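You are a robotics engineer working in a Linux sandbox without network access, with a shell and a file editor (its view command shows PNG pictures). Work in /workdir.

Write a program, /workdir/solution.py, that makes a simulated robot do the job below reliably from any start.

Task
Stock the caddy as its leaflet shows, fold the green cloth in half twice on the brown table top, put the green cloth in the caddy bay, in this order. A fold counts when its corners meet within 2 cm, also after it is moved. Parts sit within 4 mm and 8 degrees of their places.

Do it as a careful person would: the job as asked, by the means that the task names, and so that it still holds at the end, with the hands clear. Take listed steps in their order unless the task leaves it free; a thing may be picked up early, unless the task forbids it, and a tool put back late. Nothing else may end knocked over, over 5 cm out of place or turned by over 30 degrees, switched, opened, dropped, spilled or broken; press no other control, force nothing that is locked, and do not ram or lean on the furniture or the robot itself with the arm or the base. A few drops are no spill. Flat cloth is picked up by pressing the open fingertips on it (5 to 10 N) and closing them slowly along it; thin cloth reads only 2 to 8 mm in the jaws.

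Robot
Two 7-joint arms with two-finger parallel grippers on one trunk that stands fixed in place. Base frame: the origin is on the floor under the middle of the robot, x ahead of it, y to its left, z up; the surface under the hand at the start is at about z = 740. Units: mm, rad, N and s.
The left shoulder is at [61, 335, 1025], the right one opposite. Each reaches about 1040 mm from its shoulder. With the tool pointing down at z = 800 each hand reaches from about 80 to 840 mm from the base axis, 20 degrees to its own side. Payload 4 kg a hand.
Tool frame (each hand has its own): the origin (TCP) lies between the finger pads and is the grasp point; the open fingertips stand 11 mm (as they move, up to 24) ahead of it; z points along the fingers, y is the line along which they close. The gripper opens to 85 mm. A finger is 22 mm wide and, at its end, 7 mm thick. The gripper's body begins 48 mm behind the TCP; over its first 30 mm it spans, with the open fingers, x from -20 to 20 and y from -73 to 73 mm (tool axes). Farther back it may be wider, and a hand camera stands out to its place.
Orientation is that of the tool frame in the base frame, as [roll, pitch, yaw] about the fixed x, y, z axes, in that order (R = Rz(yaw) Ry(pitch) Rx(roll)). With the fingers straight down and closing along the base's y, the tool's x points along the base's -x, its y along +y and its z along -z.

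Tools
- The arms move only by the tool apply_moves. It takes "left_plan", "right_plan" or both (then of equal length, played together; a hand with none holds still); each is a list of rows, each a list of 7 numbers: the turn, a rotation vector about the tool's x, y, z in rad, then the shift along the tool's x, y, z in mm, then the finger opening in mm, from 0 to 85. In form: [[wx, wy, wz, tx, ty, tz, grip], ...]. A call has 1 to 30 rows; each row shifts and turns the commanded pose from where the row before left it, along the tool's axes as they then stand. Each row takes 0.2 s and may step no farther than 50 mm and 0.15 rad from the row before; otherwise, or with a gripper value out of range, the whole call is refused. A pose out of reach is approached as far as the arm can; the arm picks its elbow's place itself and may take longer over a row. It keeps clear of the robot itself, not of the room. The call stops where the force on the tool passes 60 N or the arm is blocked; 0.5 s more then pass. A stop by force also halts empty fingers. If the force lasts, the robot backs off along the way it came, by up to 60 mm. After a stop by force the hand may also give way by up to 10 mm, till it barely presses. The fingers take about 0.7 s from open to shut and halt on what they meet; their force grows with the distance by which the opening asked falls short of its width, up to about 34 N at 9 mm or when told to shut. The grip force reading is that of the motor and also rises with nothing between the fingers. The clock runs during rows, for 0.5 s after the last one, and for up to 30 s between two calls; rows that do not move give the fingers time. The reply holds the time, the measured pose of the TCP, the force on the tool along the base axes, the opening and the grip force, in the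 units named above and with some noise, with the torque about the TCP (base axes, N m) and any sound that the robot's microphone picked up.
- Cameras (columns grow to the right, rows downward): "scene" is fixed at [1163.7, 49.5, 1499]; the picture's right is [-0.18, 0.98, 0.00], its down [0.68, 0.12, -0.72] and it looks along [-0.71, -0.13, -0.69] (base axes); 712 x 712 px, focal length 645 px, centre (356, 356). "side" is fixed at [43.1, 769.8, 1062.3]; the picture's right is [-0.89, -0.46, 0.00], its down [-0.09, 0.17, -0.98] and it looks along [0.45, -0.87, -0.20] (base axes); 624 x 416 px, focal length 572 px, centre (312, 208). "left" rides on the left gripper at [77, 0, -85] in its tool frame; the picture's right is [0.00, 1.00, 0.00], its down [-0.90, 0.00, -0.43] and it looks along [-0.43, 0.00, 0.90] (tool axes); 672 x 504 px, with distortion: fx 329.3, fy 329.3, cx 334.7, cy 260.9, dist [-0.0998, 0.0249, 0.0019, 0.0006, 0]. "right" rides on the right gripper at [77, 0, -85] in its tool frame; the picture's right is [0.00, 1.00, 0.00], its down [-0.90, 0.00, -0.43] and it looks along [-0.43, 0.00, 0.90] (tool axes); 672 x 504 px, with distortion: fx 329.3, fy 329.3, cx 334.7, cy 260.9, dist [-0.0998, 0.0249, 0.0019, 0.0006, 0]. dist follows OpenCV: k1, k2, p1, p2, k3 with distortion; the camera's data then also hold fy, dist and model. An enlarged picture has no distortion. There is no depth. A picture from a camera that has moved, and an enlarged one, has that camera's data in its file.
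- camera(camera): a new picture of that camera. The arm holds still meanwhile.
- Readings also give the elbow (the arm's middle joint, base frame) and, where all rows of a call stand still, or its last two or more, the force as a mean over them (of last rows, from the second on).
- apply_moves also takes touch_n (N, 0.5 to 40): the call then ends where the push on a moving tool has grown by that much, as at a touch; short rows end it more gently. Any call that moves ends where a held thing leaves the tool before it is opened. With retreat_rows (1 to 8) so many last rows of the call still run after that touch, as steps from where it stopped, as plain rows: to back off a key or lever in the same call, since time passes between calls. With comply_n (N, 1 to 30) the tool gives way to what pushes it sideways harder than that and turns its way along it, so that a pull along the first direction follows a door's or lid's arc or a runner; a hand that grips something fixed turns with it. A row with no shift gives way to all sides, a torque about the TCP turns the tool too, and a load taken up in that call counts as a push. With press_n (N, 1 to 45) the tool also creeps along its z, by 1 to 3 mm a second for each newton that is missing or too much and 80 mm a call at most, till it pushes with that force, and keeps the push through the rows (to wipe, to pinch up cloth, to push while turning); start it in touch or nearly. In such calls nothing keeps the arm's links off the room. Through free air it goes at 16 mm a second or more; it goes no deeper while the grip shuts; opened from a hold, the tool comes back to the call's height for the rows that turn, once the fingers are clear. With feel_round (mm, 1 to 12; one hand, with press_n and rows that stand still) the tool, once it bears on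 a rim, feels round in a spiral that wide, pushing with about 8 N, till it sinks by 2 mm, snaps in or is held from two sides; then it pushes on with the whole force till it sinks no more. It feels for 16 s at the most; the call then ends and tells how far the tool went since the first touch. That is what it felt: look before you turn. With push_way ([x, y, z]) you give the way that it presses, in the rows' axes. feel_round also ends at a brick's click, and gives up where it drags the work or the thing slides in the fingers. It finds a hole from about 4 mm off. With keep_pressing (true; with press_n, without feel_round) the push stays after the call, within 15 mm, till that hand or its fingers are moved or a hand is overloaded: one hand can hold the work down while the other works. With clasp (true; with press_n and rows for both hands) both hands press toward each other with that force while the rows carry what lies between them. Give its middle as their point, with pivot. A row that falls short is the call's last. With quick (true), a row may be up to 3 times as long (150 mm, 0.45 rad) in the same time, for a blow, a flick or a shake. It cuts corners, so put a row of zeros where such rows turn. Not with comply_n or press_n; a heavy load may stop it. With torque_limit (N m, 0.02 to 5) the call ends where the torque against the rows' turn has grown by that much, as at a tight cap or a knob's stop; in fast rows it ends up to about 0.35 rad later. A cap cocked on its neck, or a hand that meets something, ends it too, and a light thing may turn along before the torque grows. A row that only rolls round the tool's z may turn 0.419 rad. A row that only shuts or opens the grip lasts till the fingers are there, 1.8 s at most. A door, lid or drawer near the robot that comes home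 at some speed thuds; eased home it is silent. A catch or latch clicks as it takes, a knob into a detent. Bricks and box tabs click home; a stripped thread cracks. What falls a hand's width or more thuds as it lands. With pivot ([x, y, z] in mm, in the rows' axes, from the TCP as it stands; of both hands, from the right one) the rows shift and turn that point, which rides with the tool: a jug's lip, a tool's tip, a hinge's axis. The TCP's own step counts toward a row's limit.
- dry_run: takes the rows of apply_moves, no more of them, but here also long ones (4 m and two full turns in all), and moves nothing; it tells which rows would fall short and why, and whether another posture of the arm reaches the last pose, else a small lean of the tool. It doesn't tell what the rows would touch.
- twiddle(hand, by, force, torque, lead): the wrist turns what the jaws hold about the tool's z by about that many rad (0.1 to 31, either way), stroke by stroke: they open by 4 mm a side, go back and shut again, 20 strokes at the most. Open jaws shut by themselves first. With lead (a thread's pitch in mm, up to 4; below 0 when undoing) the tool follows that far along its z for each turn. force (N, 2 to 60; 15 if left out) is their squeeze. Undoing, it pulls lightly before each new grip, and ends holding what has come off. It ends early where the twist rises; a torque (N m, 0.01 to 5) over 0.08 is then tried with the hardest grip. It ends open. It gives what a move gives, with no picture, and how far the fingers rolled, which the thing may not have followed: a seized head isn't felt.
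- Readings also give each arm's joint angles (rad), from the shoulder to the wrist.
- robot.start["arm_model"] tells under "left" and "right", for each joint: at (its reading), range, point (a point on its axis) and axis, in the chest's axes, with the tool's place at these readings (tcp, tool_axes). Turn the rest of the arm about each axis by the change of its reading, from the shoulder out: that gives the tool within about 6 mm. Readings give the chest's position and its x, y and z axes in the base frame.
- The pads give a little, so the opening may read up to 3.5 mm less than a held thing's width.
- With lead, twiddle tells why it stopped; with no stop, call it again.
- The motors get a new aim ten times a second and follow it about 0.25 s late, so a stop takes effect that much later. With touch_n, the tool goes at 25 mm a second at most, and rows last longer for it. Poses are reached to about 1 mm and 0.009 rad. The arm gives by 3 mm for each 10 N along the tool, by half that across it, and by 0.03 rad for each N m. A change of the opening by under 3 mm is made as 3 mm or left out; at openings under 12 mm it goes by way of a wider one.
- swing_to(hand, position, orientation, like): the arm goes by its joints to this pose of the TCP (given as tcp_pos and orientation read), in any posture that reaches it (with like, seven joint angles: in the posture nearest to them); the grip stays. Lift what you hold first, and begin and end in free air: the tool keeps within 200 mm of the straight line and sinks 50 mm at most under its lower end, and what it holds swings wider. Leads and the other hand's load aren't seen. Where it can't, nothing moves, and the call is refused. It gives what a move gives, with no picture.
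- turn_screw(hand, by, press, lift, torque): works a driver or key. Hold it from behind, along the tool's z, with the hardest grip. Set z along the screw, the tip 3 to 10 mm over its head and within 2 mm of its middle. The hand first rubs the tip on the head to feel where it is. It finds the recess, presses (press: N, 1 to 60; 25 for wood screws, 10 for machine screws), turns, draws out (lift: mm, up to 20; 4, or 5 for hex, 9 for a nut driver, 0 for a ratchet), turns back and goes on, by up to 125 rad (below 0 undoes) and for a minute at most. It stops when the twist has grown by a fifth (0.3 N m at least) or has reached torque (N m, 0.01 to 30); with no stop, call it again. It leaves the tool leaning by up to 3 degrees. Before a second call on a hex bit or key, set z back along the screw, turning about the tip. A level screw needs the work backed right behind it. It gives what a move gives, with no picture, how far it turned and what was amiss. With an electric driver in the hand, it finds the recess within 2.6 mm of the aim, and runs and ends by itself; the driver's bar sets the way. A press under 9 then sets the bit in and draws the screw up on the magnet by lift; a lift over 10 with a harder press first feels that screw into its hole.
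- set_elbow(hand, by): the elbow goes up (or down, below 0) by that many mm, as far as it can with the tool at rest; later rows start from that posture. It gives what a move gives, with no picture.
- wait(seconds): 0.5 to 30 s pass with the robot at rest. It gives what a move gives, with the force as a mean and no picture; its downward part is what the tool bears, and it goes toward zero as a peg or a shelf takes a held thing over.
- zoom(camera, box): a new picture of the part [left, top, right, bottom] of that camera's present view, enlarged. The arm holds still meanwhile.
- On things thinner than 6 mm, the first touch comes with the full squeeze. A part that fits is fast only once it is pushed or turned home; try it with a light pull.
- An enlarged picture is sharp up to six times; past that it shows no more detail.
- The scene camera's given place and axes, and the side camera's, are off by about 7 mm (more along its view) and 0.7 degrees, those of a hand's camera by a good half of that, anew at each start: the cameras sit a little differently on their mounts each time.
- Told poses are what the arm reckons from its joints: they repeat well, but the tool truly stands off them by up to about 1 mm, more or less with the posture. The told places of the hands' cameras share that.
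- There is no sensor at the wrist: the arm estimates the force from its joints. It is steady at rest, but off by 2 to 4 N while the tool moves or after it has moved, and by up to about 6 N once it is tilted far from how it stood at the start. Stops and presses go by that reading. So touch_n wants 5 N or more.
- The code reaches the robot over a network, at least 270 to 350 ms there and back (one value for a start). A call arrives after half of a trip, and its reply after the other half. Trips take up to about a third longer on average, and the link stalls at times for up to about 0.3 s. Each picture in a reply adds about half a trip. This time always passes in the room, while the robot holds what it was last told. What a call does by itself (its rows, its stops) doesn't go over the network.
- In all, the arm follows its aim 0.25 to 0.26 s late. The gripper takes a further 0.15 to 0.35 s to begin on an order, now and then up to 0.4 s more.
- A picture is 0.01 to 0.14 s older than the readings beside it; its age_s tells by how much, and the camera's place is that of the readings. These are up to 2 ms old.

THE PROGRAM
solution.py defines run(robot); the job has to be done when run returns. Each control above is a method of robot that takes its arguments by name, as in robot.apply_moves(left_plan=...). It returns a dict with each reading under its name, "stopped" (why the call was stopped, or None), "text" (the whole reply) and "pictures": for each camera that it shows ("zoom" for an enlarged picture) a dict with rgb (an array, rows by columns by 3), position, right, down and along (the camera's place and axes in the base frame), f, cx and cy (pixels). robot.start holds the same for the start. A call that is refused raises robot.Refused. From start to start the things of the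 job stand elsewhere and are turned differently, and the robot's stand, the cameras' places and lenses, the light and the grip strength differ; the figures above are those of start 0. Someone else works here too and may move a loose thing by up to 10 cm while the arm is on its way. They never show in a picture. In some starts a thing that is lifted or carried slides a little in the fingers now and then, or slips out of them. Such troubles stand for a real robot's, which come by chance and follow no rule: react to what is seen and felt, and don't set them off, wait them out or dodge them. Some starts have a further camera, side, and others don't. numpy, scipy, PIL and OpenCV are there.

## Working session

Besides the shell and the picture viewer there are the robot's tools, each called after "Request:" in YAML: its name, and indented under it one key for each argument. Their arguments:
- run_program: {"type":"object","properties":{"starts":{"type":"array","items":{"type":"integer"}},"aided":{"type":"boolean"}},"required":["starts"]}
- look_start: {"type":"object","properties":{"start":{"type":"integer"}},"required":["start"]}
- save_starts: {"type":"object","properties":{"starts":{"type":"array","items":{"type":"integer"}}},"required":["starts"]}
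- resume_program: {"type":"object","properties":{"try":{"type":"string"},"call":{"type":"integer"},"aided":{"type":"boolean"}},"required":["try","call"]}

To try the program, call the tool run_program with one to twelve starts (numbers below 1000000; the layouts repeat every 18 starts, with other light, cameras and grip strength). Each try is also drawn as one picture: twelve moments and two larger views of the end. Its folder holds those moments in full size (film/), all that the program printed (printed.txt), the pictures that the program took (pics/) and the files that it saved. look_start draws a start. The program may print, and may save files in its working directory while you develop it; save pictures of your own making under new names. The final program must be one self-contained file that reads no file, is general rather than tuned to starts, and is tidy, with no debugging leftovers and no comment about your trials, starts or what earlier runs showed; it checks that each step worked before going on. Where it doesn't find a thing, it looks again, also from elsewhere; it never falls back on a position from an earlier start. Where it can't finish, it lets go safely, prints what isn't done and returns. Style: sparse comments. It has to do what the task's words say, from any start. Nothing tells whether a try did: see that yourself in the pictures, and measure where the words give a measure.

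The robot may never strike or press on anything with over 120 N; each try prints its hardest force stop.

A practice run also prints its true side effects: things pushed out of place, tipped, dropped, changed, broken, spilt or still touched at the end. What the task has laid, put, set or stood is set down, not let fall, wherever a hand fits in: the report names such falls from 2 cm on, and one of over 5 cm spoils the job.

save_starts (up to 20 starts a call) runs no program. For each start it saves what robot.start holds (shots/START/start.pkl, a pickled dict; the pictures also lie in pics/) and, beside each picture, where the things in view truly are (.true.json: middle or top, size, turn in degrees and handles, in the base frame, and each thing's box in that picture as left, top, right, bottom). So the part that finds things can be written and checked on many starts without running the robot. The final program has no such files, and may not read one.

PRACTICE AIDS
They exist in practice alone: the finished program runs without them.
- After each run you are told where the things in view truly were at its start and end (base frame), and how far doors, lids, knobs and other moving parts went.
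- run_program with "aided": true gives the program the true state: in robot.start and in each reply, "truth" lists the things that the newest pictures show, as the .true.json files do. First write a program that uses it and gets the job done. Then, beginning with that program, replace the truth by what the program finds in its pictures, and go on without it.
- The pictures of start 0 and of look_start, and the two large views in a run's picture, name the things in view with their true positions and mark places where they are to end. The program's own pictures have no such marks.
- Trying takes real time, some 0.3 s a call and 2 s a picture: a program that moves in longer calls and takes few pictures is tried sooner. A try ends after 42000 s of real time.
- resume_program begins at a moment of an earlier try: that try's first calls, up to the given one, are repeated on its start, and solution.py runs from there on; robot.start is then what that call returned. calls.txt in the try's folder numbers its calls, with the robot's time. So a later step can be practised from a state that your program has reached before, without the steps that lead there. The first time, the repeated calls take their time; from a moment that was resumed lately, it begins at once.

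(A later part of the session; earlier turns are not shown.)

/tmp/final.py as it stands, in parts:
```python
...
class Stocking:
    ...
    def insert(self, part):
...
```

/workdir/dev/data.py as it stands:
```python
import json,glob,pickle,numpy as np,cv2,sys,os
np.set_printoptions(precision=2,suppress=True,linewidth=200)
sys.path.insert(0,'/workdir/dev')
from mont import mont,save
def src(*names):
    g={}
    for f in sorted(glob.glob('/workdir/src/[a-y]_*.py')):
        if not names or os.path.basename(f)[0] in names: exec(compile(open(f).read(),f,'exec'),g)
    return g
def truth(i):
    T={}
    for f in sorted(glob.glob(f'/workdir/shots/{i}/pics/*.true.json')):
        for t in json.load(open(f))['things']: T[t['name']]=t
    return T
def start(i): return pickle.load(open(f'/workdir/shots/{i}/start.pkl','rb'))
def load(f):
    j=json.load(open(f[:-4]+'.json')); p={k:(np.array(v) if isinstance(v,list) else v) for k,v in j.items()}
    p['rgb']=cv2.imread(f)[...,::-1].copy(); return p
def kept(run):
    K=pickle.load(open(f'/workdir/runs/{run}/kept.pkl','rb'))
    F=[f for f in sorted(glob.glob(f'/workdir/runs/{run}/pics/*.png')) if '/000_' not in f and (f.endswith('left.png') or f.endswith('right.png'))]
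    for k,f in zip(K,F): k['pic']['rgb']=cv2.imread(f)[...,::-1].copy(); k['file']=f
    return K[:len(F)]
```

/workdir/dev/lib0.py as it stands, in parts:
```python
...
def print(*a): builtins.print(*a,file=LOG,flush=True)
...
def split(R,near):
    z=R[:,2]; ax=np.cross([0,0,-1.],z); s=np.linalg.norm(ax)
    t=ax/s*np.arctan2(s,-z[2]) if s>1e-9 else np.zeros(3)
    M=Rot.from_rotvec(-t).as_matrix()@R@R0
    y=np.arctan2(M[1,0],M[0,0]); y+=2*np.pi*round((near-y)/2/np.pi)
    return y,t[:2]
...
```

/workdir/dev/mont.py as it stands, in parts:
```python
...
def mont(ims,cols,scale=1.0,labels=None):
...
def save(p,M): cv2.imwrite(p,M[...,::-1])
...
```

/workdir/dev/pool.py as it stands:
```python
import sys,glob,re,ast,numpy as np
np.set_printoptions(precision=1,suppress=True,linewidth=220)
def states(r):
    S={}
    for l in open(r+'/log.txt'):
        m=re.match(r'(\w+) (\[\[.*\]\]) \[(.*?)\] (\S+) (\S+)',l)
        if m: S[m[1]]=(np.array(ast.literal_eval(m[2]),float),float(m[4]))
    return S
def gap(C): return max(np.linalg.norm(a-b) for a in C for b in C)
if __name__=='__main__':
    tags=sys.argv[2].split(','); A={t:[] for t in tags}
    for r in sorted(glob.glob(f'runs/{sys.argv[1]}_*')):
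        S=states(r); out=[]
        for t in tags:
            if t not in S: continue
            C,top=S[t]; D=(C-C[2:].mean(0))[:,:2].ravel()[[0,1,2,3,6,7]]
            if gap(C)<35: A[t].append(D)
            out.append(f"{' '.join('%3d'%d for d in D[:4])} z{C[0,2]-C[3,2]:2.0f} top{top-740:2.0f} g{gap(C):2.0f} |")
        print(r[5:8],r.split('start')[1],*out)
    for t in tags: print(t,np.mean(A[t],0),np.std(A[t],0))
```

```bash
cd /workdir; python3 dev/pool.py 030 down,fold2,pushed,bay; grep -E "MISHAP|SHORT" runs/030_*/log.txt
```

```text
030 234   0 -11   3 -14 z25 top44 g30 |  -6  -2  -4  -8 z 2 top45 g14 |  -5  -2  -4  -7 z 0 top46 g15 |   4  -3  -5  -8 z 2 top43 g12 |
030 235   1  -8  18 -21 z21 top44 g44 |  -7  -2  16  -8 z 0 top45 g24 |  -4   0  14  -3 z 0 top46 g23 |   1   0   0 -25 z 2 top29 g26 |
030 236  -8  -6  -3  -9 z28 top46 g32 | -11   5  -6   0 z-1 top46 g13 |  -8   6  -7   1 z-5 top46 g13 |   8   5  -2   0 z-1 top44 g13 |
030 237  -8  -4  -1 -10 z26 top35 g33 | -11   2  -6  -2 z-1 top35 g13 |  -8   2  -5  -1 z-4 top37 g12 |   4   4  -2  -4 z 2 top30 g11 |
030 238   7  -5  10  -5 z27 top34 g30 |  -7  -6  -2  -7 z 0 top27 g12 |  -5  -5  -4  -8 z-1 top29 g15 |   2  -1  -6  -3 z 0 top37 g11 |
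030 239  -9  -9  -5 -11 z25 top32 g31 | -13   0 -12  -6 z-1 top32 g17 |  -9  -3 -10  -8 z-6 top34 g16 |   1   7  -8   3 z 2 top49 g12 |
030 246   1  -5   6  -7 z26 top47 g28 |  -5   4   0   1 z 1 top47 g 8 |  -3   6  -1   4 z-1 top48 g11 |  11  -2   5  -7 z-2 top45 g13 |
030 247  -1 -11   2 -13 z26 top32 g31 |  -6  -4  -2  -9 z 1 top32 g14 |  -4   0  -1  -5 z 0 top32 g13 |   5  -1  -5  -7 z 0 top37 g12 |
030 248  -2  -7   4 -14 z35 top37 g40 |  -9   1  -5  -4 z 1 top34 g11 |  -7   0  -5  -4 z-2 top35 g14 |   2   4  -5  -4 z 2 top42 g11 |
030 249  -2 -15   2 -17 z26 top47 g33 | -11 -10  -6 -13 z 1 top47 g18 |  -7 -10  -2 -13 z-1 top47 g18 |  -7   4 -10  -6 z 1 top46 g15 |
030 250   0  -5   7  -7 z28 top34 g30 |  -9  -4  -1  -5 z 0 top34 g14 |  -4   6   0   0 z-1 top34 g11 |  11  -3  -1  -7 z 0 top29 g14 |
030 251  -1 -10   4 -12 z28 top32 g32 |  -8  -2  -5  -7 z 0 top32 g14 |  -5   0  -3  -5 z 0 top32 g13 |   5   1  -4  -6 z 2 top37 g12 |
down [ -2.2  -8.3   2.6 -10.7  -1.7  -2.9] [4.7 3.5 4.4 3.5 0.5 0.3]
fold2 [-8.8 -1.5 -2.8 -5.9 -1.7 -2.7] [2.3 4.2 6.4 3.9 0.5 0.6]
pushed [-6.  -0.1 -2.5 -4.2 -1.1 -3. ] [1.9 4.7 5.8 4.6 0.4 0.8]
bay [ 4.2  1.4 -3.8 -6.2 -2.4 -0.3] [4.8 3.5 3.9 6.6 0.7 0.3]
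runs/030_start236/log.txt:MISHAP a move was stopped: stopped in row 15 (right hand): the held thing left the tool; the commanded pose is now the measured one
runs/030_start250/log.txt:MISHAP the filler tub is not where it was
runs/030_start251/log.txt:MISHAP the stain bottle does not go into its seat
```

```bash
cd /workdir; cat dev/pool.py; cat dev/t38.py; cat dev/shim.py; python3 dev/t38.py 030; cat runs/030_start235/log.txt | cut -c1-250 | tail -50
```

```text
import sys,glob,re,ast,numpy as np
np.set_printoptions(precision=1,suppress=True,linewidth=220)
def states(r):
    S={}
    for l in open(r+'/log.txt'):
        m=re.match(r'(\w+) (\[\[.*\]\]) \[(.*?)\] (\S+) (\S+)',l)
        if m: S[m[1]]=(np.array(ast.literal_eval(m[2]),float),float(m[4]))
    return S
def gap(C): return max(np.linalg.norm(a-b) for a in C for b in C)
if __name__=='__main__':
    tags=sys.argv[2].split(','); A={t:[] for t in tags}
    for r in sorted(glob.glob(f'runs/{sys.argv[1]}_*')):
        S=states(r); out=[]
        for t in tags:
            if t not in S: continue
            C,top=S[t]; D=(C-C[2:].mean(0))[:,:2].ravel()[[0,1,2,3,6,7]]
            if gap(C)<35: A[t].append(D)
            out.append(f"{' '.join('%3d'%d for d in D[:4])} z{C[0,2]-C[3,2]:2.0f} top{top-740:2.0f} g{gap(C):2.0f} |")
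        print(r[5:8],r.split('start')[1],*out)
    for t in tags: print(t,np.mean(A[t],0),np.std(A[t],0))
import sys; sys.path.insert(0,'dev')
from data import *
g=src(); g['note']=lambda *a:None; globals().update(g)
ims=[];lab=[]
for r in sorted(glob.glob(f'runs/{sys.argv[1]}_*')):
    K=kept(r[5:]); T=[l for l in open(r+'/log.txt') if l.startswith('fold2 ')]
    if not T: continue
    t=float(T[0].split(' t ')[1].split()[0])
    ks=[k for k in K if k['hand']=='left' and k['time']>t][:1]+K[-1:]
    for k,z in zip(ks,(746,752)):
        v=View(k['pic'],k['mount'],85); c=k['truth']['green cloth']; M=np.array(c['centre'])
        a,b=np.meshgrid(np.arange(130,-130,-0.8),np.arange(130,-130,-0.8),indexing='ij')
        ax=(X,Y) if z==746 else (-Y,X)
        im=v.sample(at(M,z)+a[...,None]*ax[0]+b[...,None]*ax[1]).astype(np.uint8).copy()
        for q in c['own_corners']: cv2.circle(im,(int((130-(q-M)@ax[1])/0.8),int((130-(q-M)@ax[0])/0.8)),2,(255,0,0),-1)
        cv2.line(im,(5,315),(30,315),(255,255,0),2)
        ims.append(im); lab.append(r[-3:])
save('dev/a.png',mont(ims,6,0.9,lab))
# ---- dev shim
import builtins, time, pickle
np.set_printoptions(precision=1, suppress=True, linewidth=200)
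LOG = open('log.txt', 'w'); T0 = time.time(); KEPT = []; _TR = {}
def note(*a): builtins.print(*a, file=LOG, flush=True)
def TRUTH(rig):
    for t in rig.reading.get('truth') or []: _TR[t['name']] = t
    return _TR
def keep(arm, picture):
    KEPT.append(dict(hand=arm.name, pic={k: v for k, v in picture.items() if k != 'rgb'}, mount=arm.mount.copy(), width=arm.width,
                     pos=arm.position, axes=arm.axes, time=arm.rig.reading['time_s'], truth={k: v for k, v in TRUTH(arm.rig).items() if 'mailer' not in k}))
    pickle.dump(KEPT, open('kept.pkl', 'wb'))
def told(rig, part, foot, tag):
    t = TRUTH(rig).get(part.name)
    if t: note('  ', tag, part.name[:6], 'pic', len(KEPT) - 1, 'err', None if foot is None else foot + part.axis * part.height / 2 - t['centre'], 'tilt', t.get('tilt'), 't', rig.reading['time_s'])
LAY={0: [440, 133, 1047], 1: [513, 178, 1006], 2: [452, 84, 1089], 3: [518, 167, 1016], 4: [451, 91, 1085], 5: [507, 197, 997], 6: [376, 18, 991], 7: [498, 218, 982], 8: [450, 91, 1073], 9: [456, 56, 983], 10: [453, 77, 1071], 11: [376, -6, 1084], 12: [534, 100, 1018], 13: [375, 29, 1032], 14: [512, 181, 1012], 15: [432, 159, 1090], 16: [453, 82, 1039], 17: [376, 10, 1022]}
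def layout(robot):
    p=np.array(robot.start['left_tcp_pos']); return min(LAY,key=lambda k:np.linalg.norm(p-LAY[k]))
def true_corners(rig): return np.array(TRUTH(rig)['green cloth']['own_corners'])
def gaps(rig, tag):
    if 'green cloth' not in TRUTH(rig): return note(tag, 't', rig.reading['time_s'])
    C = true_corners(rig); t = TRUTH(rig)['green cloth']
    note(tag, C.astype(int).tolist(), np.array([np.linalg.norm(C[i]-C[j]) for i, j in [(0,1),(3,2),(0,3),(1,2),(0,2),(1,3)]]).round().astype(int), t['top_z'], t['lies_open'], 't', rig.reading['time_s'], 'wall', round(time.time()-T0))
def peek(rig, P, half=170, cam='scene'):
    pic = rig.robot.start['pictures'].get(cam)
    if pic is None: return
    v = View(pic); u = v.project(P); k = half * v.focal[0] / v.local(P)[2]; H, W = pic['rgb'].shape[:2]
    box = [int(max(0, u[0]-k)), int(max(0, u[1]-k)), int(min(W, u[0]+k)), int(min(H, u[1]+k))]
    if box[2] - box[0] > 20 and box[3] - box[1] > 20: rig.robot.zoom(camera=cam, box=box)
CAD = {0:(570,-308),1:(617,-214),2:(559,-338),3:(586,-272),4:(513,-364),5:(610,-221),6:(521,-358),7:(538,-224),8:(556,-333),9:(604,-321),10:(553,-318),11:(550,-361),12:(587,-319),13:(600,-366),14:(668,-265),15:(571,-253),16:(568,-298),17:(545,-367)}
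def layout(rig): return min(CAD, key=lambda k: dist(CAD[k], TRUTH(rig)['blue caddy']['centre']))
def AIDED(rig): return 'green cloth' in TRUTH(rig)
  grasp merit 60
   measure 0.87 0.90 stain  pic 13 err [0.8 1.3 0. ] tilt 0 t 83.6
   measure 0.88 0.94 stain  pic 14 err [0.7 0.9 0. ] tilt 0 t 85.7
grip stain bottle 28.7 16.7 tilt 0.0 yaw 3.67
   measure 1.08 0.96 stain  pic 15 err [0.2 0.9 0. ] tilt 0 t 93.2
  route 8 8 48 48 48 48 48 48 48 48 48
  in hand [-0.  -0.  -0.2] [ 0. -0. -0.] 0.84 28.7
   held stain  pic 16 err [ 0.1  0.9 -0.2] tilt 1 t 98.3
  caddy [ 0.1 -0.3  0. ]
  down False [0.6 0.2 0.3] [-0.8  0.8  0.5]
  caddy [ 0.2 -0.2  0. ]
   sits 1.00 [ 1.2 -1.9 -3.7] stain  pic 17 err [ 0.4 -1.4 -3.7] tilt 0 t 105.0
STEP fold the cloth once t 105.0 wall 393
cloth [ 2.9  0.3 49.2 -6.8 -0.2  4.1 -0.5  0.3] [ 1.8  0.   5.1 -0.1  0.3  0.1]
  edge 11.6 [430.9 235.2 740. ] [57.   0.7  0. ]
plan 0.6 [569.3 121.9   0. ]
  unmoved 5827 0.99463856 0.0
  unmoved 6401 0.9968378 0.0
pinch left [649.7 380.6 765.5] F [-0.6 -1.6  5.9] w 2.3 28.1
pinch right [702.9  85.9 766.8] F [0.3 0.2 8.5] w 3.3 4.9
fold1 [[409, -55, 742], [429, -53, 741], [461, 308, 741], [459, 307, 742]] [ 20   2 365 362 367 361] 759.0 0.52 t 163.2 wall 1180
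seen 2 53761 [-21.8  50.4 122.3  53.2 179.8 406.   27.4 412.7]
STEP fold it again t 172.5 wall 1226
seen 2 53633 [-22.4  50.5 121.7  54.1 178.8 406.4  26.9 412.8]
  overhang 21.1 0.0
  unmoved 2668 0.996037 0.0
  jaws 2.3 27.5 [-6.   0.1  1.6] [-0.1  0.9  1.2] [-24.4  52.7  -8.3  56.5  31.  414.1  29.  413.1] [ -7.9  74.7 745.5]
clamped [[410, -54, 751], [426, -50, 743], [461, 308, 741], [459, 307, 742]] [ 18   2 364 360 366 359] 758.0 0.52 t 191.8 wall 1384
pinch left [538.8 -19.8 765.9] F [-3.8 -3.7  8.8] w 6.9 12.5
down [[463, 298, 763], [480, 285, 775], [463, 307, 741], [461, 305, 742]] [25  3 22 44 24 43] 784.0 0.27 t 210.8 wall 2019
fold2 [[455, 304, 742], [478, 298, 747], [463, 307, 741], [461, 305, 742]] [24  3  6 18  9 19] 785.0 0.27 t 218.6 wall 2242
seen 4 28202 [-15.6 230.  145.8 233.2 180.8 402.1  23.2 409.8]
STEP lay it in the bay t 236.0 wall 2324
seen 4 28240 [-14.9 229.5 146.  232.6 181.  402.1  23.  409.2]
  overhang -19.1 -0.25
  slide [-45.1  -0.5  -0. ] z 755.1 [-2.7  0.5  4.7]
  slid [ 1.  -0.3 -0.4] [-2.  -0.9  5.4]
pushed [[403, 307, 734], [422, 304, 747], [408, 308, 733], [407, 307, 734]] [23  2  4 20  5 20] 786.0 0.27 t 250.5 wall 2496
seen 4 28150 [-30.6 228.2 125.2 263.3 126.1 437.2 -24.8 412.8]
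  overhang 23.5 -0.01
  unmoved 2869 0.99660635 0.0
  jaws 4.3 27.5 [-2.1  1.1  3.6] [ 0.8 -0.4  2. ] [-26.  414.8  -6.1 410.5 -23.  414.7 -24.  412.8] [ -4.1 362.8 745.5]
clamped [[404, 308, 752], [424, 304, 754], [407, 308, 749], [406, 306, 751]] [20  3  3 18  4 18] 786.0 0.27 t 274.1 wall 2686
hung [[548, 280, 986], [554, 275, 966], [542, 279, 978], [547, 278, 981]] [21  6  5 17 10 17] 986.0 0.1 t 280.9 wall 2876
  caddy [-0.4  0.6  0. ]
over [[716, -325, 989], [716, -330, 965], [722, -319, 977], [721, -326, 980]] [25  8 10 17 15 16] 989.0 0.09 t 289.6 wall 3074
laid [[724, -148, 787], [725, -162, 767], [722, -136, 768], [728, -150, 778]] [24 18 10 26 23 17] 787.0 0.26 t 296.7 wall 3222
  force [-1.4  1.2  1.3]
bay [[725, -125, 750], [724, -150, 753], [725, -125, 747], [723, -125, 748]] [25  2  3 26  3 26] 769.0 0.27 t 301.9 wall 3299
inbay 27196 1.0 [-92.8 -96.5   8. ] [117.2  78.9   8. ]
```

View /workdir/dev/a.png

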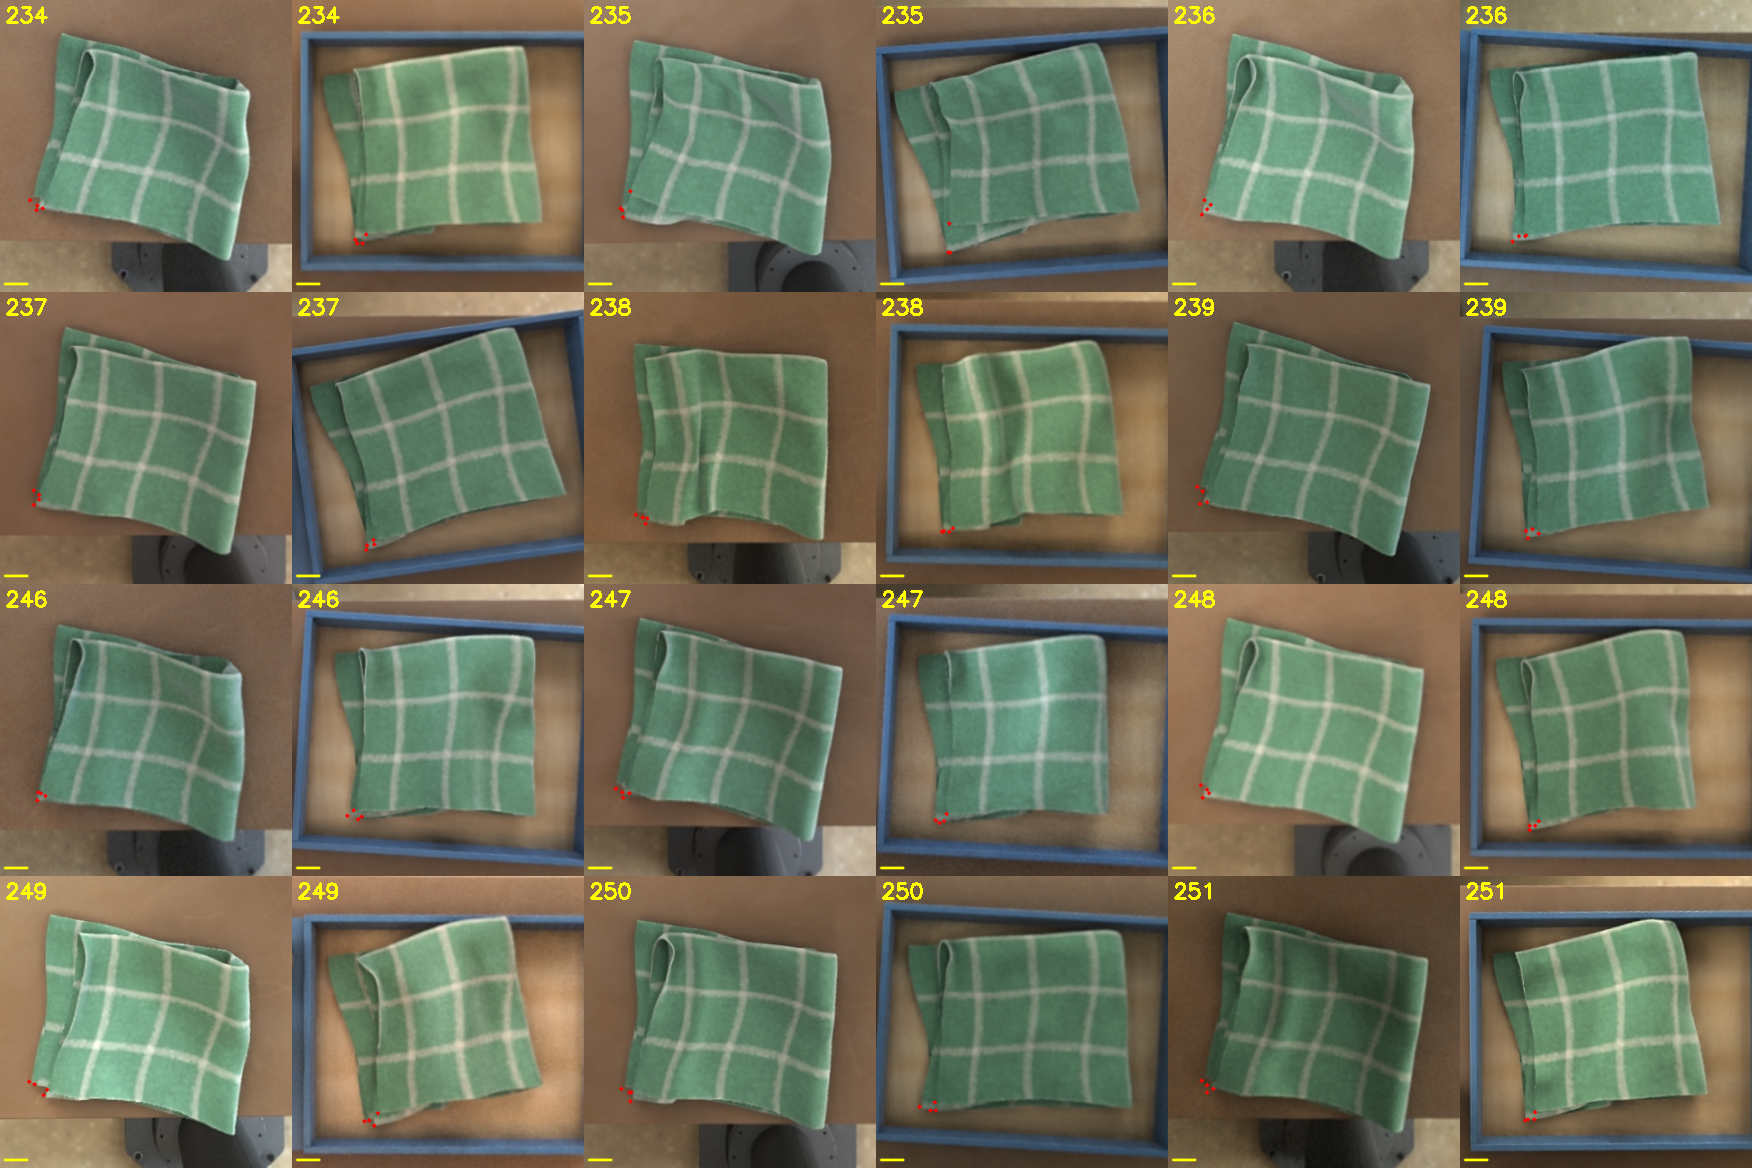

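```bash
cd /workdir; cat dev/data.py dev/mont.py; ls runs | grep -E "start(1|19|37|55|73|91|109|127|145|163|181|199|217|235)$"; for r in runs/*_start{163,181,199,217,235}; do echo $r; grep -E "^(cloth|fold1|clamped|fold2|bay) " $r/log.txt | cut -c1-160; done; ls runs/030_start235 runs/030_start235/pics
```

```text
import json,glob,pickle,numpy as np,cv2,sys,os
np.set_printoptions(precision=2,suppress=True,linewidth=200)
sys.path.insert(0,'/workdir/dev')
from mont import mont,save
def src(*names):
    g={}
    for f in sorted(glob.glob('/workdir/src/[a-y]_*.py')):
        if not names or os.path.basename(f)[0] in names: exec(compile(open(f).read(),f,'exec'),g)
    return g
def truth(i):
    T={}
    for f in sorted(glob.glob(f'/workdir/shots/{i}/pics/*.true.json')):
        for t in json.load(open(f))['things']: T[t['name']]=t
    return T
def start(i): return pickle.load(open(f'/workdir/shots/{i}/start.pkl','rb'))
def load(f):
    j=json.load(open(f[:-4]+'.json')); p={k:(np.array(v) if isinstance(v,list) else v) for k,v in j.items()}
    p['rgb']=cv2.imread(f)[...,::-1].copy(); return p
def kept(run):
    K=pickle.load(open(f'/workdir/runs/{run}/kept.pkl','rb'))
    F=[f for f in sorted(glob.glob(f'/workdir/runs/{run}/pics/*.png')) if '/000_' not in f and (f.endswith('left.png') or f.endswith('right.png'))]
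    for k,f in zip(K,F): k['pic']['rgb']=cv2.imread(f)[...,::-1].copy(); k['file']=f
    return K[:len(F)]
import pickle,sys,numpy as np,cv2
def mont(ims,cols,scale=1.0,labels=None):
    ims=[cv2.resize(i,None,fx=scale,fy=scale,interpolation=cv2.INTER_AREA) if scale!=1 else i.copy() for i in ims]
    h=max(i.shape[0] for i in ims);w=max(i.shape[1] for i in ims)
    rows=(len(ims)+cols-1)//cols
    M=np.zeros((rows*h,cols*w,3),np.uint8)
    for k,i in enumerate(ims):
        i=np.ascontiguousarray(i)
        if labels: cv2.putText(i,str(labels[k]),(5,22),0,0.7,(255,255,0),2)
        M[k//cols*h:k//cols*h+i.shape[0],k%cols*w:k%cols*w+i.shape[1]]=i
    return M
def save(p,M): cv2.imwrite(p,M[...,::-1])
if __name__=='__main__':
    for a,rng in enumerate([range(0,9),range(9,18)]):
        S=[pickle.load(open(f'shots/{i}/start.pkl','rb')) for i in rng]
        save(f'dev/scene{a}.png',mont([s['pictures']['scene']['rgb'] for s in S],3,0.8,list(rng)))
012_start19
013_start37
014_start55
017_start109
020_start127
021_start145
022_start163
023_start181
025_start217
030_start235
runs/022_start163
cloth [ -0.8   0.9  46.  -10.7   1.5   0.9   0.7   1.5] [-0.3 -0.1  1.1 -0.2 -0.1 -0. ]
fold1 [[401, -45, 738], [417, -42, 738], [463, 317, 741], [461, 316, 742]] [ 16   2 366 362 367 361] 757.0 0.53 t 153.9 wall 822
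clamped [[403, -45, 754], [418, -42, 745], [463, 317, 741], [461, 316, 742]] [ 18   2 366 362 367 361] 757.0 0.52 t 176.4 wall 904
fold2 [[458, 319, 743], [472, 309, 754], [462, 316, 741], [460, 315, 742]] [20  2  5 18  5 18] 762.0 0.28 t 203.6 wall 1402
clamped [[401, 318, 763], [419, 313, 763], [417, 313, 737], [403, 314, 757]] [19 24  7 26 31 17] 763.0 0.27 t 251.2 wall 1672
bay [[734, -288, 749], [728, -276, 747], [729, -261, 767], [727, -279, 754]] [14 22 12 25 33  8] 810.0 0.18 t 276.7 wall 2093
runs/023_start181
cloth [ -3.3  -2.1  43.8 -15.    1.4  -1.1   0.3   0.8] [ 1.6  5.   5.7 -0.3  0.  -0. ]
fold1 [[400, -41, 729], [403, -32, 728], [463, 324, 741], [460, 319, 742]] [ 10   6 365 361 371 356] 756.0 0.53 t 148.4 wall 891
clamped [[400, -41, 756], [402, -32, 752], [463, 324, 741], [460, 319, 742]] [ 10   6 365 361 371 356] 756.0 0.53 t 175.2 wall 1026
fold2 [[461, 323, 743], [462, 316, 745], [462, 325, 741], [459, 321, 742]] [ 7  5  3 10  3  7] 763.0 0.27 t 200.9 wall 1508
clamped [[403, 323, 750], [405, 315, 755], [403, 324, 747], [402, 319, 750]] [10  6  4 12  3  7] 764.0 0.27 t 252.9 wall 1759
bay [[726, -132, 749], [718, -139, 752], [726, -128, 747], [721, -128, 748]] [11  5  6 14  4 12] 778.0 0.24 t 279.2 wall 2220
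runs/*_start199
runs/025_start217
cloth [ -2.2   0.3  44.6 -10.7  -0.1   1.1  -1.    1.1] [ 0.1  1.2  2.7 -0.2  0.2  0.1]
fold1 [[401, -46, 726], [405, -37, 723], [462, 318, 741], [459, 314, 742]] [ 10   5 365 360 369 356] 757.0 0.53 t 152.2 wall 823
clamped [[398, -45, 754], [401, -37, 752], [462, 318, 741], [459, 314, 742]] [  9   5 364 360 369 356] 757.0 0.53 t 179.2 wall 962
fold2 [[452, 326, 742], [456, 323, 748], [463, 320, 741], [460, 316, 742]] [ 8  5 13 10 13 10] 772.0 0.27 t 204.4 wall 1419
clamped [[404, 331, 756], [410, 329, 760], [413, 324, 747], [412, 319, 750]] [ 7  6 16 14 15 14] 772.0 0.27 t 256.5 wall 1720
bay [[726, -128, 747], [723, -134, 752], [717, -132, 747], [713, -134, 749]] [ 8  5 14  8 10 10] 777.0 0.24 t 282.8 wall 2138
runs/030_start235
cloth [ 2.9  0.3 49.2 -6.8 -0.2  4.1 -0.5  0.3] [ 1.8  0.   5.1 -0.1  0.3  0.1]
fold1 [[409, -55, 742], [429, -53, 741], [461, 308, 741], [459, 307, 742]] [ 20   2 365 362 367 361] 759.0 0.52 t 163.2 wall 1180
clamped [[410, -54, 751], [426, -50, 743], [461, 308, 741], [459, 307, 742]] [ 18   2 364 360 366 359] 758.0 0.52 t 191.8 wall 1384
fold2 [[455, 304, 742], [478, 298, 747], [463, 307, 741], [461, 305, 742]] [24  3  6 18  9 19] 785.0 0.27 t 218.6 wall 2242
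clamped [[404, 308, 752], [424, 304, 754], [407, 308, 749], [406, 306, 751]] [20  3  3 18  4 18] 786.0 0.27 t 274.1 wall 2686
bay [[725, -125, 750], [724, -150, 753], [725, -125, 747], [723, -125, 748]] [25  2  3 26  3 26] 769.0 0.27 t 301.9 wall 3299
runs/030_start235:
calls.txt
film
film.png
kept.pkl
log.txt
pics
printed.txt
solution.py

runs/030_start235/pics:
000_left.json
000_left.png
000_right.json
000_right.png
000_scene.json
000_scene.png
000_side.json
000_side.png
006_right.json
006_right.png
008_right.json
008_right.png
011_right.json
011_right.png
014_right.json
014_right.png
016_right.json
016_right.png
021_right.json
021_right.png
024_right.json
024_right.png
030_right.json
030_right.png
032_right.json
032_right.png
035_right.json
035_right.png
040_right.json
040_right.png
043_right.json
043_right.png
049_right.json
049_right.png
052_right.json
052_right.png
054_right.json
054_right.png
059_right.json
059_right.png
062_right.json
062_right.png
068_right.json
068_right.png
071_scene.json
071_scene.png
072_side.json
072_side.png
074_left.json
074_left.png
077_left.json
077_left.png
080_left.json
080_left.png
084_left.json
084_left.png
085_right.json
085_right.png
101_left.json
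101_left.png
103_left.json
103_left.png
107_right.json
107_right.png
110_right.json
110_right.png
113_right.json
113_right.png
118_left.json
118_left.png
126_right.json
126_right.png
133_left.json
133_left.png
136_left.json
136_left.png
145_left.json
145_left.png
148_right.json
148_right.png
152_right.json
152_right.png
154_right.json
154_right.png
160_right.json
160_right.png
161_zoom.json
161_zoom.png
163_zoom.json
163_zoom.png
169_right.json
169_right.pnggrep: runs/*_start199/log.txt: No such file or directory
```

```bash
cd /workdir; cat src/d_sheet.py; cat src/e_arm.py
```

```text
# ---------------------------------------------------------------- the cloth

CLOTH = np.array([305.0, 365.0])


def disc(radius):
    return cv2.getStructuringElement(cv2.MORPH_ELLIPSE, (2 * radius + 1,) * 2)


def largest(mask):
    """The mask's largest patch, without holes."""
    contours = cv2.findContours(mask.astype(np.uint8), cv2.RETR_EXTERNAL, cv2.CHAIN_APPROX_NONE)[0]
    patch = np.zeros(mask.shape, np.uint8)
    return cv2.drawContours(patch, [max(contours, key=cv2.contourArea)], -1, 1, -1) if contours else patch


def spot_cloth(views):
    """The middle of the green that the pictures show on the table, or None."""
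    cells = grid((280, -600), (1000, 750), 4, TABLE)
    green = sum(v.sample(cells, v.tone('green')) * v.shows(cells) for v in views) > 0.5
    patch = cells[largest(cv2.morphologyEx(green.astype(np.uint8), cv2.MORPH_CLOSE, disc(2))) > 0]
    return patch.mean(0) if len(patch) > 300 else None


class Sheet:
    """The cloth's outline in one picture, laid on the height z: a point for each square millimetre."""

    def __init__(self, view, around, z=TABLE + 1.5):
        cells = grid(around - 380, around + 380, 1, z)
        shown = view.shows(cells)
        green = (view.sample(cells, view.tone('green')) > 0.5) & shown
        green = largest(cv2.morphologyEx(cv2.morphologyEx(green.astype(np.uint8), cv2.MORPH_CLOSE, disc(5)),
                                         cv2.MORPH_OPEN, disc(2)))
        if green.sum() < 3000:
            raise Mishap('the cloth is not in view')
        # A pale stripe may run along the edge; it is less red than the table.
        red, near = view.sample(cells, view.hues[0]), cv2.dilate(green, disc(6)) > 0
        table = np.percentile(red[(cv2.dilate(green, disc(14)) > 0) & ~near & shown], 70)
        pale = (red < table - 0.17) & (view.sample(cells, view.hues[1]) < 0.05) & near & shown
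        self.view, self.cells, self.mask = view, cells, largest(pale | (green > 0))
        self.points = cells[self.mask > 0]
        self.centre, self.area = self.points.mean(0), len(self.points)

    def edge(self, origin, way):
        """Where the line from the origin along `way` leaves the cloth."""
        offsets = self.points - origin
        along = (offsets @ way)[abs(offsets @ np.cross(Z, way)) < 8]
        if len(along) < 200:
            raise Mishap('the cloth lies oddly')
        return origin + way * (np.sort(along)[-48:].mean() + 1.5)

    def unmoved(self, view, near, radius):
        """Whether a later picture shows the outline still in its place round that point."""
        close = (np.linalg.norm((self.cells - near)[..., :2], axis=-1) < radius) & view.shows(self.cells)
        green = view.sample(self.cells, view.tone('green'))
        inner, outer = (change(self.mask, disc(8)) != change(self.mask, disc(20)) for change in (cv2.erode, cv2.dilate))
        note('  unmoved', (inner & close).sum(), green[inner & close].mean(), green[outer & close].mean())  #dev
        return green[inner & close].sum() > 0.8 * (inner & close).sum() > 400 and green[outer & close].mean() < 0.1

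    def turn(self):
        """The direction of the sides that run most nearly away from the robot."""
        return wrap(np.radians(cv2.minAreaRect(self.points[:, :2].astype(np.float32))[2]), np.pi / 2)

    def corners(self, turn):
        """Near right, far right, far left and near left; NaN for one that is hidden."""
        found = []
        for way in (heading(turn + np.pi / 4 * k) for k in (-3, -1, 1, 3)):
            corner = self.points[np.argpartition(self.points @ way, -100)[-100:]].mean(0) + 6 * way
            found.append(corner if self.view.shows(corner + 9 * ring(8)).all() else np.full(3, np.nan))
        return np.array(found)


def sound_corners(corners):
    """The flat cloth's corners, with one that is hidden or rucked up rebuilt from the rest. None if they don't fit."""
    sides = np.roll(corners, -1, 0) - corners
    misfit = np.nan_to_num(abs(np.linalg.norm(sides, axis=1) - np.tile(CLOTH, 2)), nan=99)
    if np.all(misfit < 9):
        return corners
    loose = [k for k in range(4) if misfit[k - 3] < 9 and misfit[k - 2] < 9]
    if not loose:
        return None
    k, corners = min(loose, key=lambda k: abs(sides[k - 3] @ sides[k - 2])), corners.copy()
    corners[k] = corners[k - 1] + corners[k - 3] - corners[k - 2]
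    return corners


def calibrate_on_cloth(sheets, mount):
    """Sets the camera's `mount` so that its pictures of the flat cloth agree. Gives the corners, or None."""
    turn = sheets[0].turn()
    rays = [s.view.local(s.corners(turn)) for s in sheets]

    def lifted(x):
        seen = np.array([s.view.lift(r, TABLE + 1.5, x) for s, r in zip(sheets, rays)])
        return seen, np.nansum(seen, 0) / np.where(np.isfinite(seen).any(0), np.isfinite(seen).sum(0), np.nan)

    def misses(x):
        seen, corners = lifted(x)
        sides = np.linalg.norm(corners - np.roll(corners, -1, 0), axis=1) - np.tile(CLOTH, 2)
        return np.nan_to_num(np.r_[(seen - corners)[..., :2].ravel(), sides, x / MOUNT_SPREAD * 0.7])

    x = least_squares(misses, mount, loss='soft_l1', x_scale=MOUNT_SPREAD).x
    fit = least_squares(misses, x, loss='cauchy', x_scale=MOUNT_SPREAD)
    seen, corners = lifted(fit.x)
    if (np.linalg.norm(seen - corners, axis=-1) < 3).sum() < 8:
        return None
    mount[:] = fit.x
    return sound_corners(corners)


def front_edge(views, cloth):
    """The table's edge between the cloth and the robot, a line that all views show: a point on it, and its normal."""
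    best = (0, None, None)
    for turn in np.arange(-0.12, 0.121, 0.006):
        cells = at(cloth, 0) + grid((-380, -200), (-100, 200), 1, TABLE)[:, ::5] @ rotation(turn * Z).T
        scores = []
        for view in views:
            shades, shown = view.sample(cells, view.shades), view.shows(cells)
            brown = (view.sample(cells, view.hues[0]) > 0.08)[4:] & shown[4:] & shown[:-4]
            change = np.minimum(np.linalg.norm(shades[4:] - shades[:-4], axis=-1), 20)
            scores.append((change * brown).mean(1))
        score = np.prod(scores, 0)
        k = np.argmax(score)
        if score[k] > best[0]:
            near = slice(max(k - 4, 0), k + 5)
            best = (score[k], np.average(cells[2:-2, 40][near], 0, score[near]), heading(turn))
    note('  edge', round(best[0] ** (1 / 3), 1), best[1], best[2] * 57)  #dev
    return best[1:] if best[0] > 5 ** len(views) else None

# ---------------------------------------------------------------- the arms

DOWN = np.diag([-1.0, 1.0, -1.0])
LEVEL = np.zeros(3)
CRUISE = 895.0


def attitude(yaw, lean=LEVEL):
    """Tool axes: fingers down, turned by yaw, then tipped so that the hand's body leans along `lean` (rad)."""
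    return rotation(np.cross(Z, lean)) @ rotation(yaw * Z) @ DOWN


def yaw_and_lean(axes):
    flat = at(-axes[:, 2], 0)
    lean = flat / max(np.linalg.norm(flat), 1e-9) * np.arctan2(np.linalg.norm(flat), -axes[2, 2])
    return angle_of((rotation(-np.cross(Z, lean)) @ axes @ DOWN)[:, 0]), lean


class Arm:
    """One arm. A pose is [x, y, z, yaw, lean (3), grip]; waypoints are dicts that change some of it."""
    WRIST, REACH = 310.0, 716.0

    def __init__(self, rig, name):
        self.rig, self.name = rig, name
        self.model = rig.robot.start['arm_model'][name]
        self.chest = np.array(rig.reading['chest position'], float)
        self.shoulder = self.joints(self.model['at'])[2][1] + self.chest
        self.home = np.array([380, np.sign(self.shoulder[1]) * 480, 1020])
        self.mount, self.grip = np.zeros(6), 85.0

    def read(self, key):
        return np.array(self.rig.reading[f'{self.name}_{key}'], float)

    @property
    def position(self):
        return self.read('tcp_pos')

    @property
    def axes(self):
        return Rotation.from_euler('xyz', self.read('orientation')).as_matrix()

    @property
    def width(self):
        return float(self.read('grip_width'))

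    def to_wrist(self, position, lean=LEVEL):
        return position - self.WRIST * attitude(0, lean)[:, 2] - self.shoulder

    def roll(self, position, yaw, lean=LEVEL):
        """The yaw counted from the arm's own plane. The last joint cannot pass 0."""
        return (yaw - angle_of(self.to_wrist(position, lean))) % (2 * np.pi)

    def reaches(self, position, yaw, lean=LEVEL):
        return (np.linalg.norm(self.to_wrist(position, lean)) < self.REACH
                and 0.5 < self.roll(position, yaw, lean) < 2 * np.pi - 0.5)

    def pulled_in(self, position, lean=LEVEL):
        """The nearest place at this height that is well within reach."""
        wrist = self.to_wrist(position, lean)
        room = np.sqrt((self.REACH - 10) ** 2 - wrist[2] ** 2)
        return position - unit(at(wrist, 0)) * max(0, np.hypot(*wrist[:2]) - room)

    def pose(self):
        yaw, lean = yaw_and_lean(self.axes)
        return self.changed(np.r_[self.position, yaw, lean, self.grip], dict(yaw=yaw))

    def changed(self, pose, waypoint):
        """A `yaw` is reached the way round that the last joint allows, `axes` the shortest way."""
        yaw, lean, grip = waypoint.get('yaw', pose[3]), waypoint.get('lean', pose[4:7]), waypoint.get('grip', pose[7])
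        if 'axes' in waypoint:
            yaw, lean = yaw_and_lean(waypoint['axes'])
        position = np.array(waypoint.get('to', pose[:3]), float) + waypoint.get('by', 0)
        if 'tip' in waypoint:
            position = waypoint['tip'] - attitude(yaw, lean)[:, 2] * tip_reach(grip)
        position[2] = waypoint.get('z', position[2])
        if 'yaw' in waypoint:
            return np.r_[position, angle_of(self.to_wrist(position, lean)) + self.roll(position, yaw, lean), lean, grip]
        return np.r_[position, pose[3] + wrap(yaw - pose[3]), lean, grip]

    def go(self, *waypoints, **options):
        return self.rig.go({self: waypoints}, **options)

    def joints(self, angles):
        """Tool place and axes, and the joints' points and axes, from the chest."""
        turn, shift, points, axes = np.eye(3), np.zeros(3), [], []
        for point, axis, change in zip(self.model['point'], self.model['axis'], np.subtract(angles, self.model['at'])):
            point, axis = np.array(point), unit(np.array(axis))
            points.append(turn @ point + shift)
            axes.append(turn @ axis)
            step = rotation(axis * change)
            shift, turn = turn @ (point - step @ point) + shift, turn @ step
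        return (turn @ self.model['tcp'] + shift, turn @ np.array(self.model['tool_axes']).T,
                np.array(points), np.array(axes))

    def swing(self, position):
        """Goes there with the elbow straight up, the posture that `roll` and `reaches` reckon with."""
        goal = attitude(np.pi + np.sign(self.read('joint angles')[6]) * np.pi / 2)
        angles = np.array([np.sign(self.model['axis'][0][2]) * angle_of(self.to_wrist(position)), 0.7, 0, 1.4, 0, 1, 0])
        for _ in range(80):
            tcp, tool, points, axes = self.joints(angles)
            miss = np.r_[(position - self.chest - tcp) / 300, Rotation.from_matrix(goal @ tool.T).as_rotvec()]
            jacobian = np.r_[np.cross(axes, tcp - points).T / 300, axes.T] * [1, 1, 0, 1, 1, 1, 1]
            step = jacobian.T @ np.linalg.solve(jacobian @ jacobian.T + 1e-3 * np.eye(6), miss)
            angles += step / max(1, abs(step).max() / 0.4)
        self.rig.call('swing_to', hand=self.name, position=position.tolist(), like=wrap(angles).tolist(),
                      orientation=Rotation.from_matrix(goal).as_euler('xyz').tolist())

    def look(self):
        picture = self.rig.robot.camera(camera=self.name)['pictures'][self.name]
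        keep(self, picture)  #dev
        return View(picture, self.mount, self.width)

    def vantage(self, target, yaw, height):
        """Where the TCP goes for the camera to see the target from that high, clear of the fingers."""
        return self.pulled_in(at(target, TABLE + height - 85) + heading(yaw) * (77 - 0.2 * height))

    def fly(self, position, yaw, lean=LEVEL, **more):
        """Goes there over everything that stands on the table."""
        here, height = self.pose(), max(position[2], CRUISE)
        self.go(dict(to=self.pulled_in(at(here, max(here[2], CRUISE)), here[4:7])),
                dict(to=self.pulled_in(at(position, height), lean), yaw=yaw, lean=lean, **more), dict(to=position))

    def look_at(self, target, yaw, height):
        position = self.vantage(target, yaw, height)
        roll = self.roll(position, yaw)
        self.fly(position, yaw + np.clip(roll, 0.55, 2 * np.pi - 0.55) - roll)
        return self.look()

    def park(self):
        self.fly(self.home, np.pi, grip=85)

    def withdraw(self):
        """Lowers what the hand still holds until it is borne, lets go, backs off and parks."""
        if self.width > self.grip + 1.2 and self.position[2] > 800:
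            self.go(dict(z=TABLE + 30), touch_n=8, step=10)
        if self.position[2] < CRUISE:
            lean = self.pose()[4:7]
            self.rig.play({self: [[0] * 6 + [min(self.width + 25, 85)]] * 4})
            with suppress(Mishap):
                self.go(dict(by=-40 * self.axes[:, 2], lean=0.8 * lean), dict(by=60 * Z, lean=0.6 * lean), step=20)
        if np.linalg.norm(self.position - self.home) > 20:
            self.park()


class Rig:
    def __init__(self, robot):
        self.robot, self.reading = robot, robot.start
        self.left, self.right = Arm(self, 'left'), Arm(self, 'right')

    def start_views(self):
        mounts = {arm.name: arm.mount for arm in (self.left, self.right)}
        return [View(picture, mounts.get(name), 85 if name in mounts else None)
                for name, picture in self.robot.start['pictures'].items()]

    def fixed_views(self):
        """New pictures of the cameras that stand in the room."""
        return [View(self.robot.camera(camera=name)['pictures'][name])
                for name in self.robot.start['pictures'] if name not in HANDS]

    def withdraw(self):
        self.left.withdraw()
        self.right.withdraw()

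    def call(self, control, **arguments):
        try:
            self.reading = getattr(self.robot, control)(**arguments)
        except self.robot.Refused as refusal:
            raise Failed(f'{control} was refused: {refusal}') from None
        if self.reading['stopped']: note('STOP', self.reading['stopped'])  #dev
        return self.reading['stopped']

    def play(self, plans, **options):
        for arm, rows in plans.items():
            arm.grip = rows[-1][6]
        return self.call('apply_moves', **{f'{arm.name}_plan': np.array(rows, float).tolist()
                                           for arm, rows in plans.items()}, **options)

    def go(self, paths, step=45, turn=0.14, rest=0, **options):
        """Moves the arms together through their waypoints. With touch_n, tells whether a touch ended it."""
        poses = {arm: [arm.pose()] for arm in paths}
        for waypoints in zip(*paths.values()):
            legs = {arm: (poses[arm][-1], arm.changed(poses[arm][-1], w)) for arm, w in zip(paths, waypoints)}
            count = int(max(max(np.linalg.norm((b - a)[:3]) / step, np.linalg.norm((b - a)[3:7]) / turn)
                            for a, b in legs.values())) + 1
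            for arm, (a, b) in legs.items():
                poses[arm] += [np.r_[p[:7], b[7]] for p in np.linspace(a, b, count + 1)[1:]]
        rows = {}
        for arm, path in poses.items():
            path += path[-1:] * rest
            frames = [attitude(p[3], p[4:7]) for p in path]
            rows[arm] = [[*Rotation.from_matrix(f.T @ g).as_rotvec(), *f.T @ (q - p)[:3], q[7]]
                         for p, q, f, g in zip(path, path[1:], frames, frames[1:])]
        for first in range(0, len(path) - 1, 30):
            stopped = self.play({arm: rows[arm][first:first + 30] for arm in rows}, **options)
            if stopped and 'touch_n' in options:
                return True
            if stopped:
                raise Mishap(f'a move was stopped: {stopped}')
            for arm, path in poses.items():
                goal = path[min(first + 30, len(path) - 1)]
                turned = Rotation.from_matrix(arm.axes.T @ attitude(goal[3], goal[4:7])).magnitude()
                if np.linalg.norm(arm.position - goal[:3]) > 15 or turned > 0.1:
                    note('SHORT', goal, self.reading['text'])  #dev
                    raise Mishap(f'the {arm.name} hand fell short of a pose')
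        return False
```

```bash
cd /workdir; cat > dev/t39.py <<'E'
import sys; sys.path.insert(0,'dev')
from data import *
r='runs/030_start235/pics/'
ims=[cv2.imread(r+f)[...,::-1] for f in ['074_left.png','085_right.png','101_left.png','107_right.png','113_right.png','118_left.png']]
save('dev/a.png',mont(ims,3,0.9))
E
python3 dev/t39.py; python3 dev/pool.py 030 fold1 | head -0; python3 - <<'E'
import sys; sys.path.insert(0,'/workdir/dev')
from pool import *
for r in sorted(glob.glob('/workdir/runs/02[5]_*')+glob.glob('/workdir/runs/030_*')):
    S=states(r)
    if 'fold1' in S:
        C=S['fold1'][0]; print(r[-12:], int(r.split('start')[1])%18, C[1]-C[0], C[2]-C[3])
E
```

```text
025_start216 0 [ 6.  8. -4.] [ 4.  6. -1.]
025_start217 1 [ 4.  9. -3.] [ 3.  4. -1.]
025_start218 2 [ 5.  9. -1.] [ 4.  7. -1.]
025_start219 3 [ 4.  8. -5.] [ 3.  6. -1.]
025_start220 4 [ 5.  8. -3.] [ 3.  5. -1.]
025_start221 5 [ 6.  8. -2.] [ 4.  6. -1.]
025_start222 6 [ 5.  8. -3.] [ 3.  5. -1.]
025_start223 7 [ 5. 10. -3.] [ 4.  5. -1.]
025_start224 8 [ 4.  9. -4.] [ 4.  6. -1.]
025_start225 9 [ 5.  7. -3.] [ 3.  6. -1.]
025_start226 10 [ 5.  8. -2.] [ 4.  5. -1.]
025_start227 11 [ 6.  8. -3.] [ 3.  6. -1.]
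030_start234 0 [ 5. 10. -3.] [ 5.  6. -1.]
030_start235 1 [20.  2. -1.] [ 2.  1. -1.]
030_start236 2 [ 4.  8. -1.] [ 3.  7. -1.]
030_start237 3 [ 5.  8. -4.] [ 3.  6. -1.]
030_start238 4 [ 5.  8. -3.] [ 3.  6. -1.]
030_start239 5 [ 4.  9. -1.] [ 3.  6. -1.]
030_start246 12 [ 5.  8. -4.] [ 3.  6. -1.]
030_start247 13 [ 5.  8. -3.] [ 3.  6. -1.]
030_start248 14 [ 4.  9. -1.] [ 4.  7. -1.]
030_start249 15 [ 5.  8. -4.] [ 2.  5. -1.]
030_start250 16 [ 7.  6. -3.] [ 3.  7. -2.]
030_start251 17 [ 6.  7. -4.] [ 3.  6. -1.]
numpy/_core/fromnumeric.py:3860: RuntimeWarning: Mean of empty slice.
  return _methods._mean(a, axis=axis, dtype=dtype,
numpy/_core/_methods.py:144: RuntimeWarning: invalid value encountered in scalar divide
  ret = ret.dtype.type(ret / rcount)
numpy/_core/_methods.py:222: RuntimeWarning: Degrees of freedom <= 0 for slice
  ret = _var(a, axis=axis, dtype=dtype, out=out, ddof=ddof,
numpy/_core/_methods.py:180: RuntimeWarning: invalid value encountered in divide
  arrmean = um.true_divide(arrmean, div, out=arrmean,
numpy/_core/_methods.py:214: RuntimeWarning: invalid value encountered in scalar divide
  ret = ret.dtype.type(ret / rcount)
Exception ignored on flushing sys.stdout:
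BrokenPipeError: [Errno 32] Broken pipe
```

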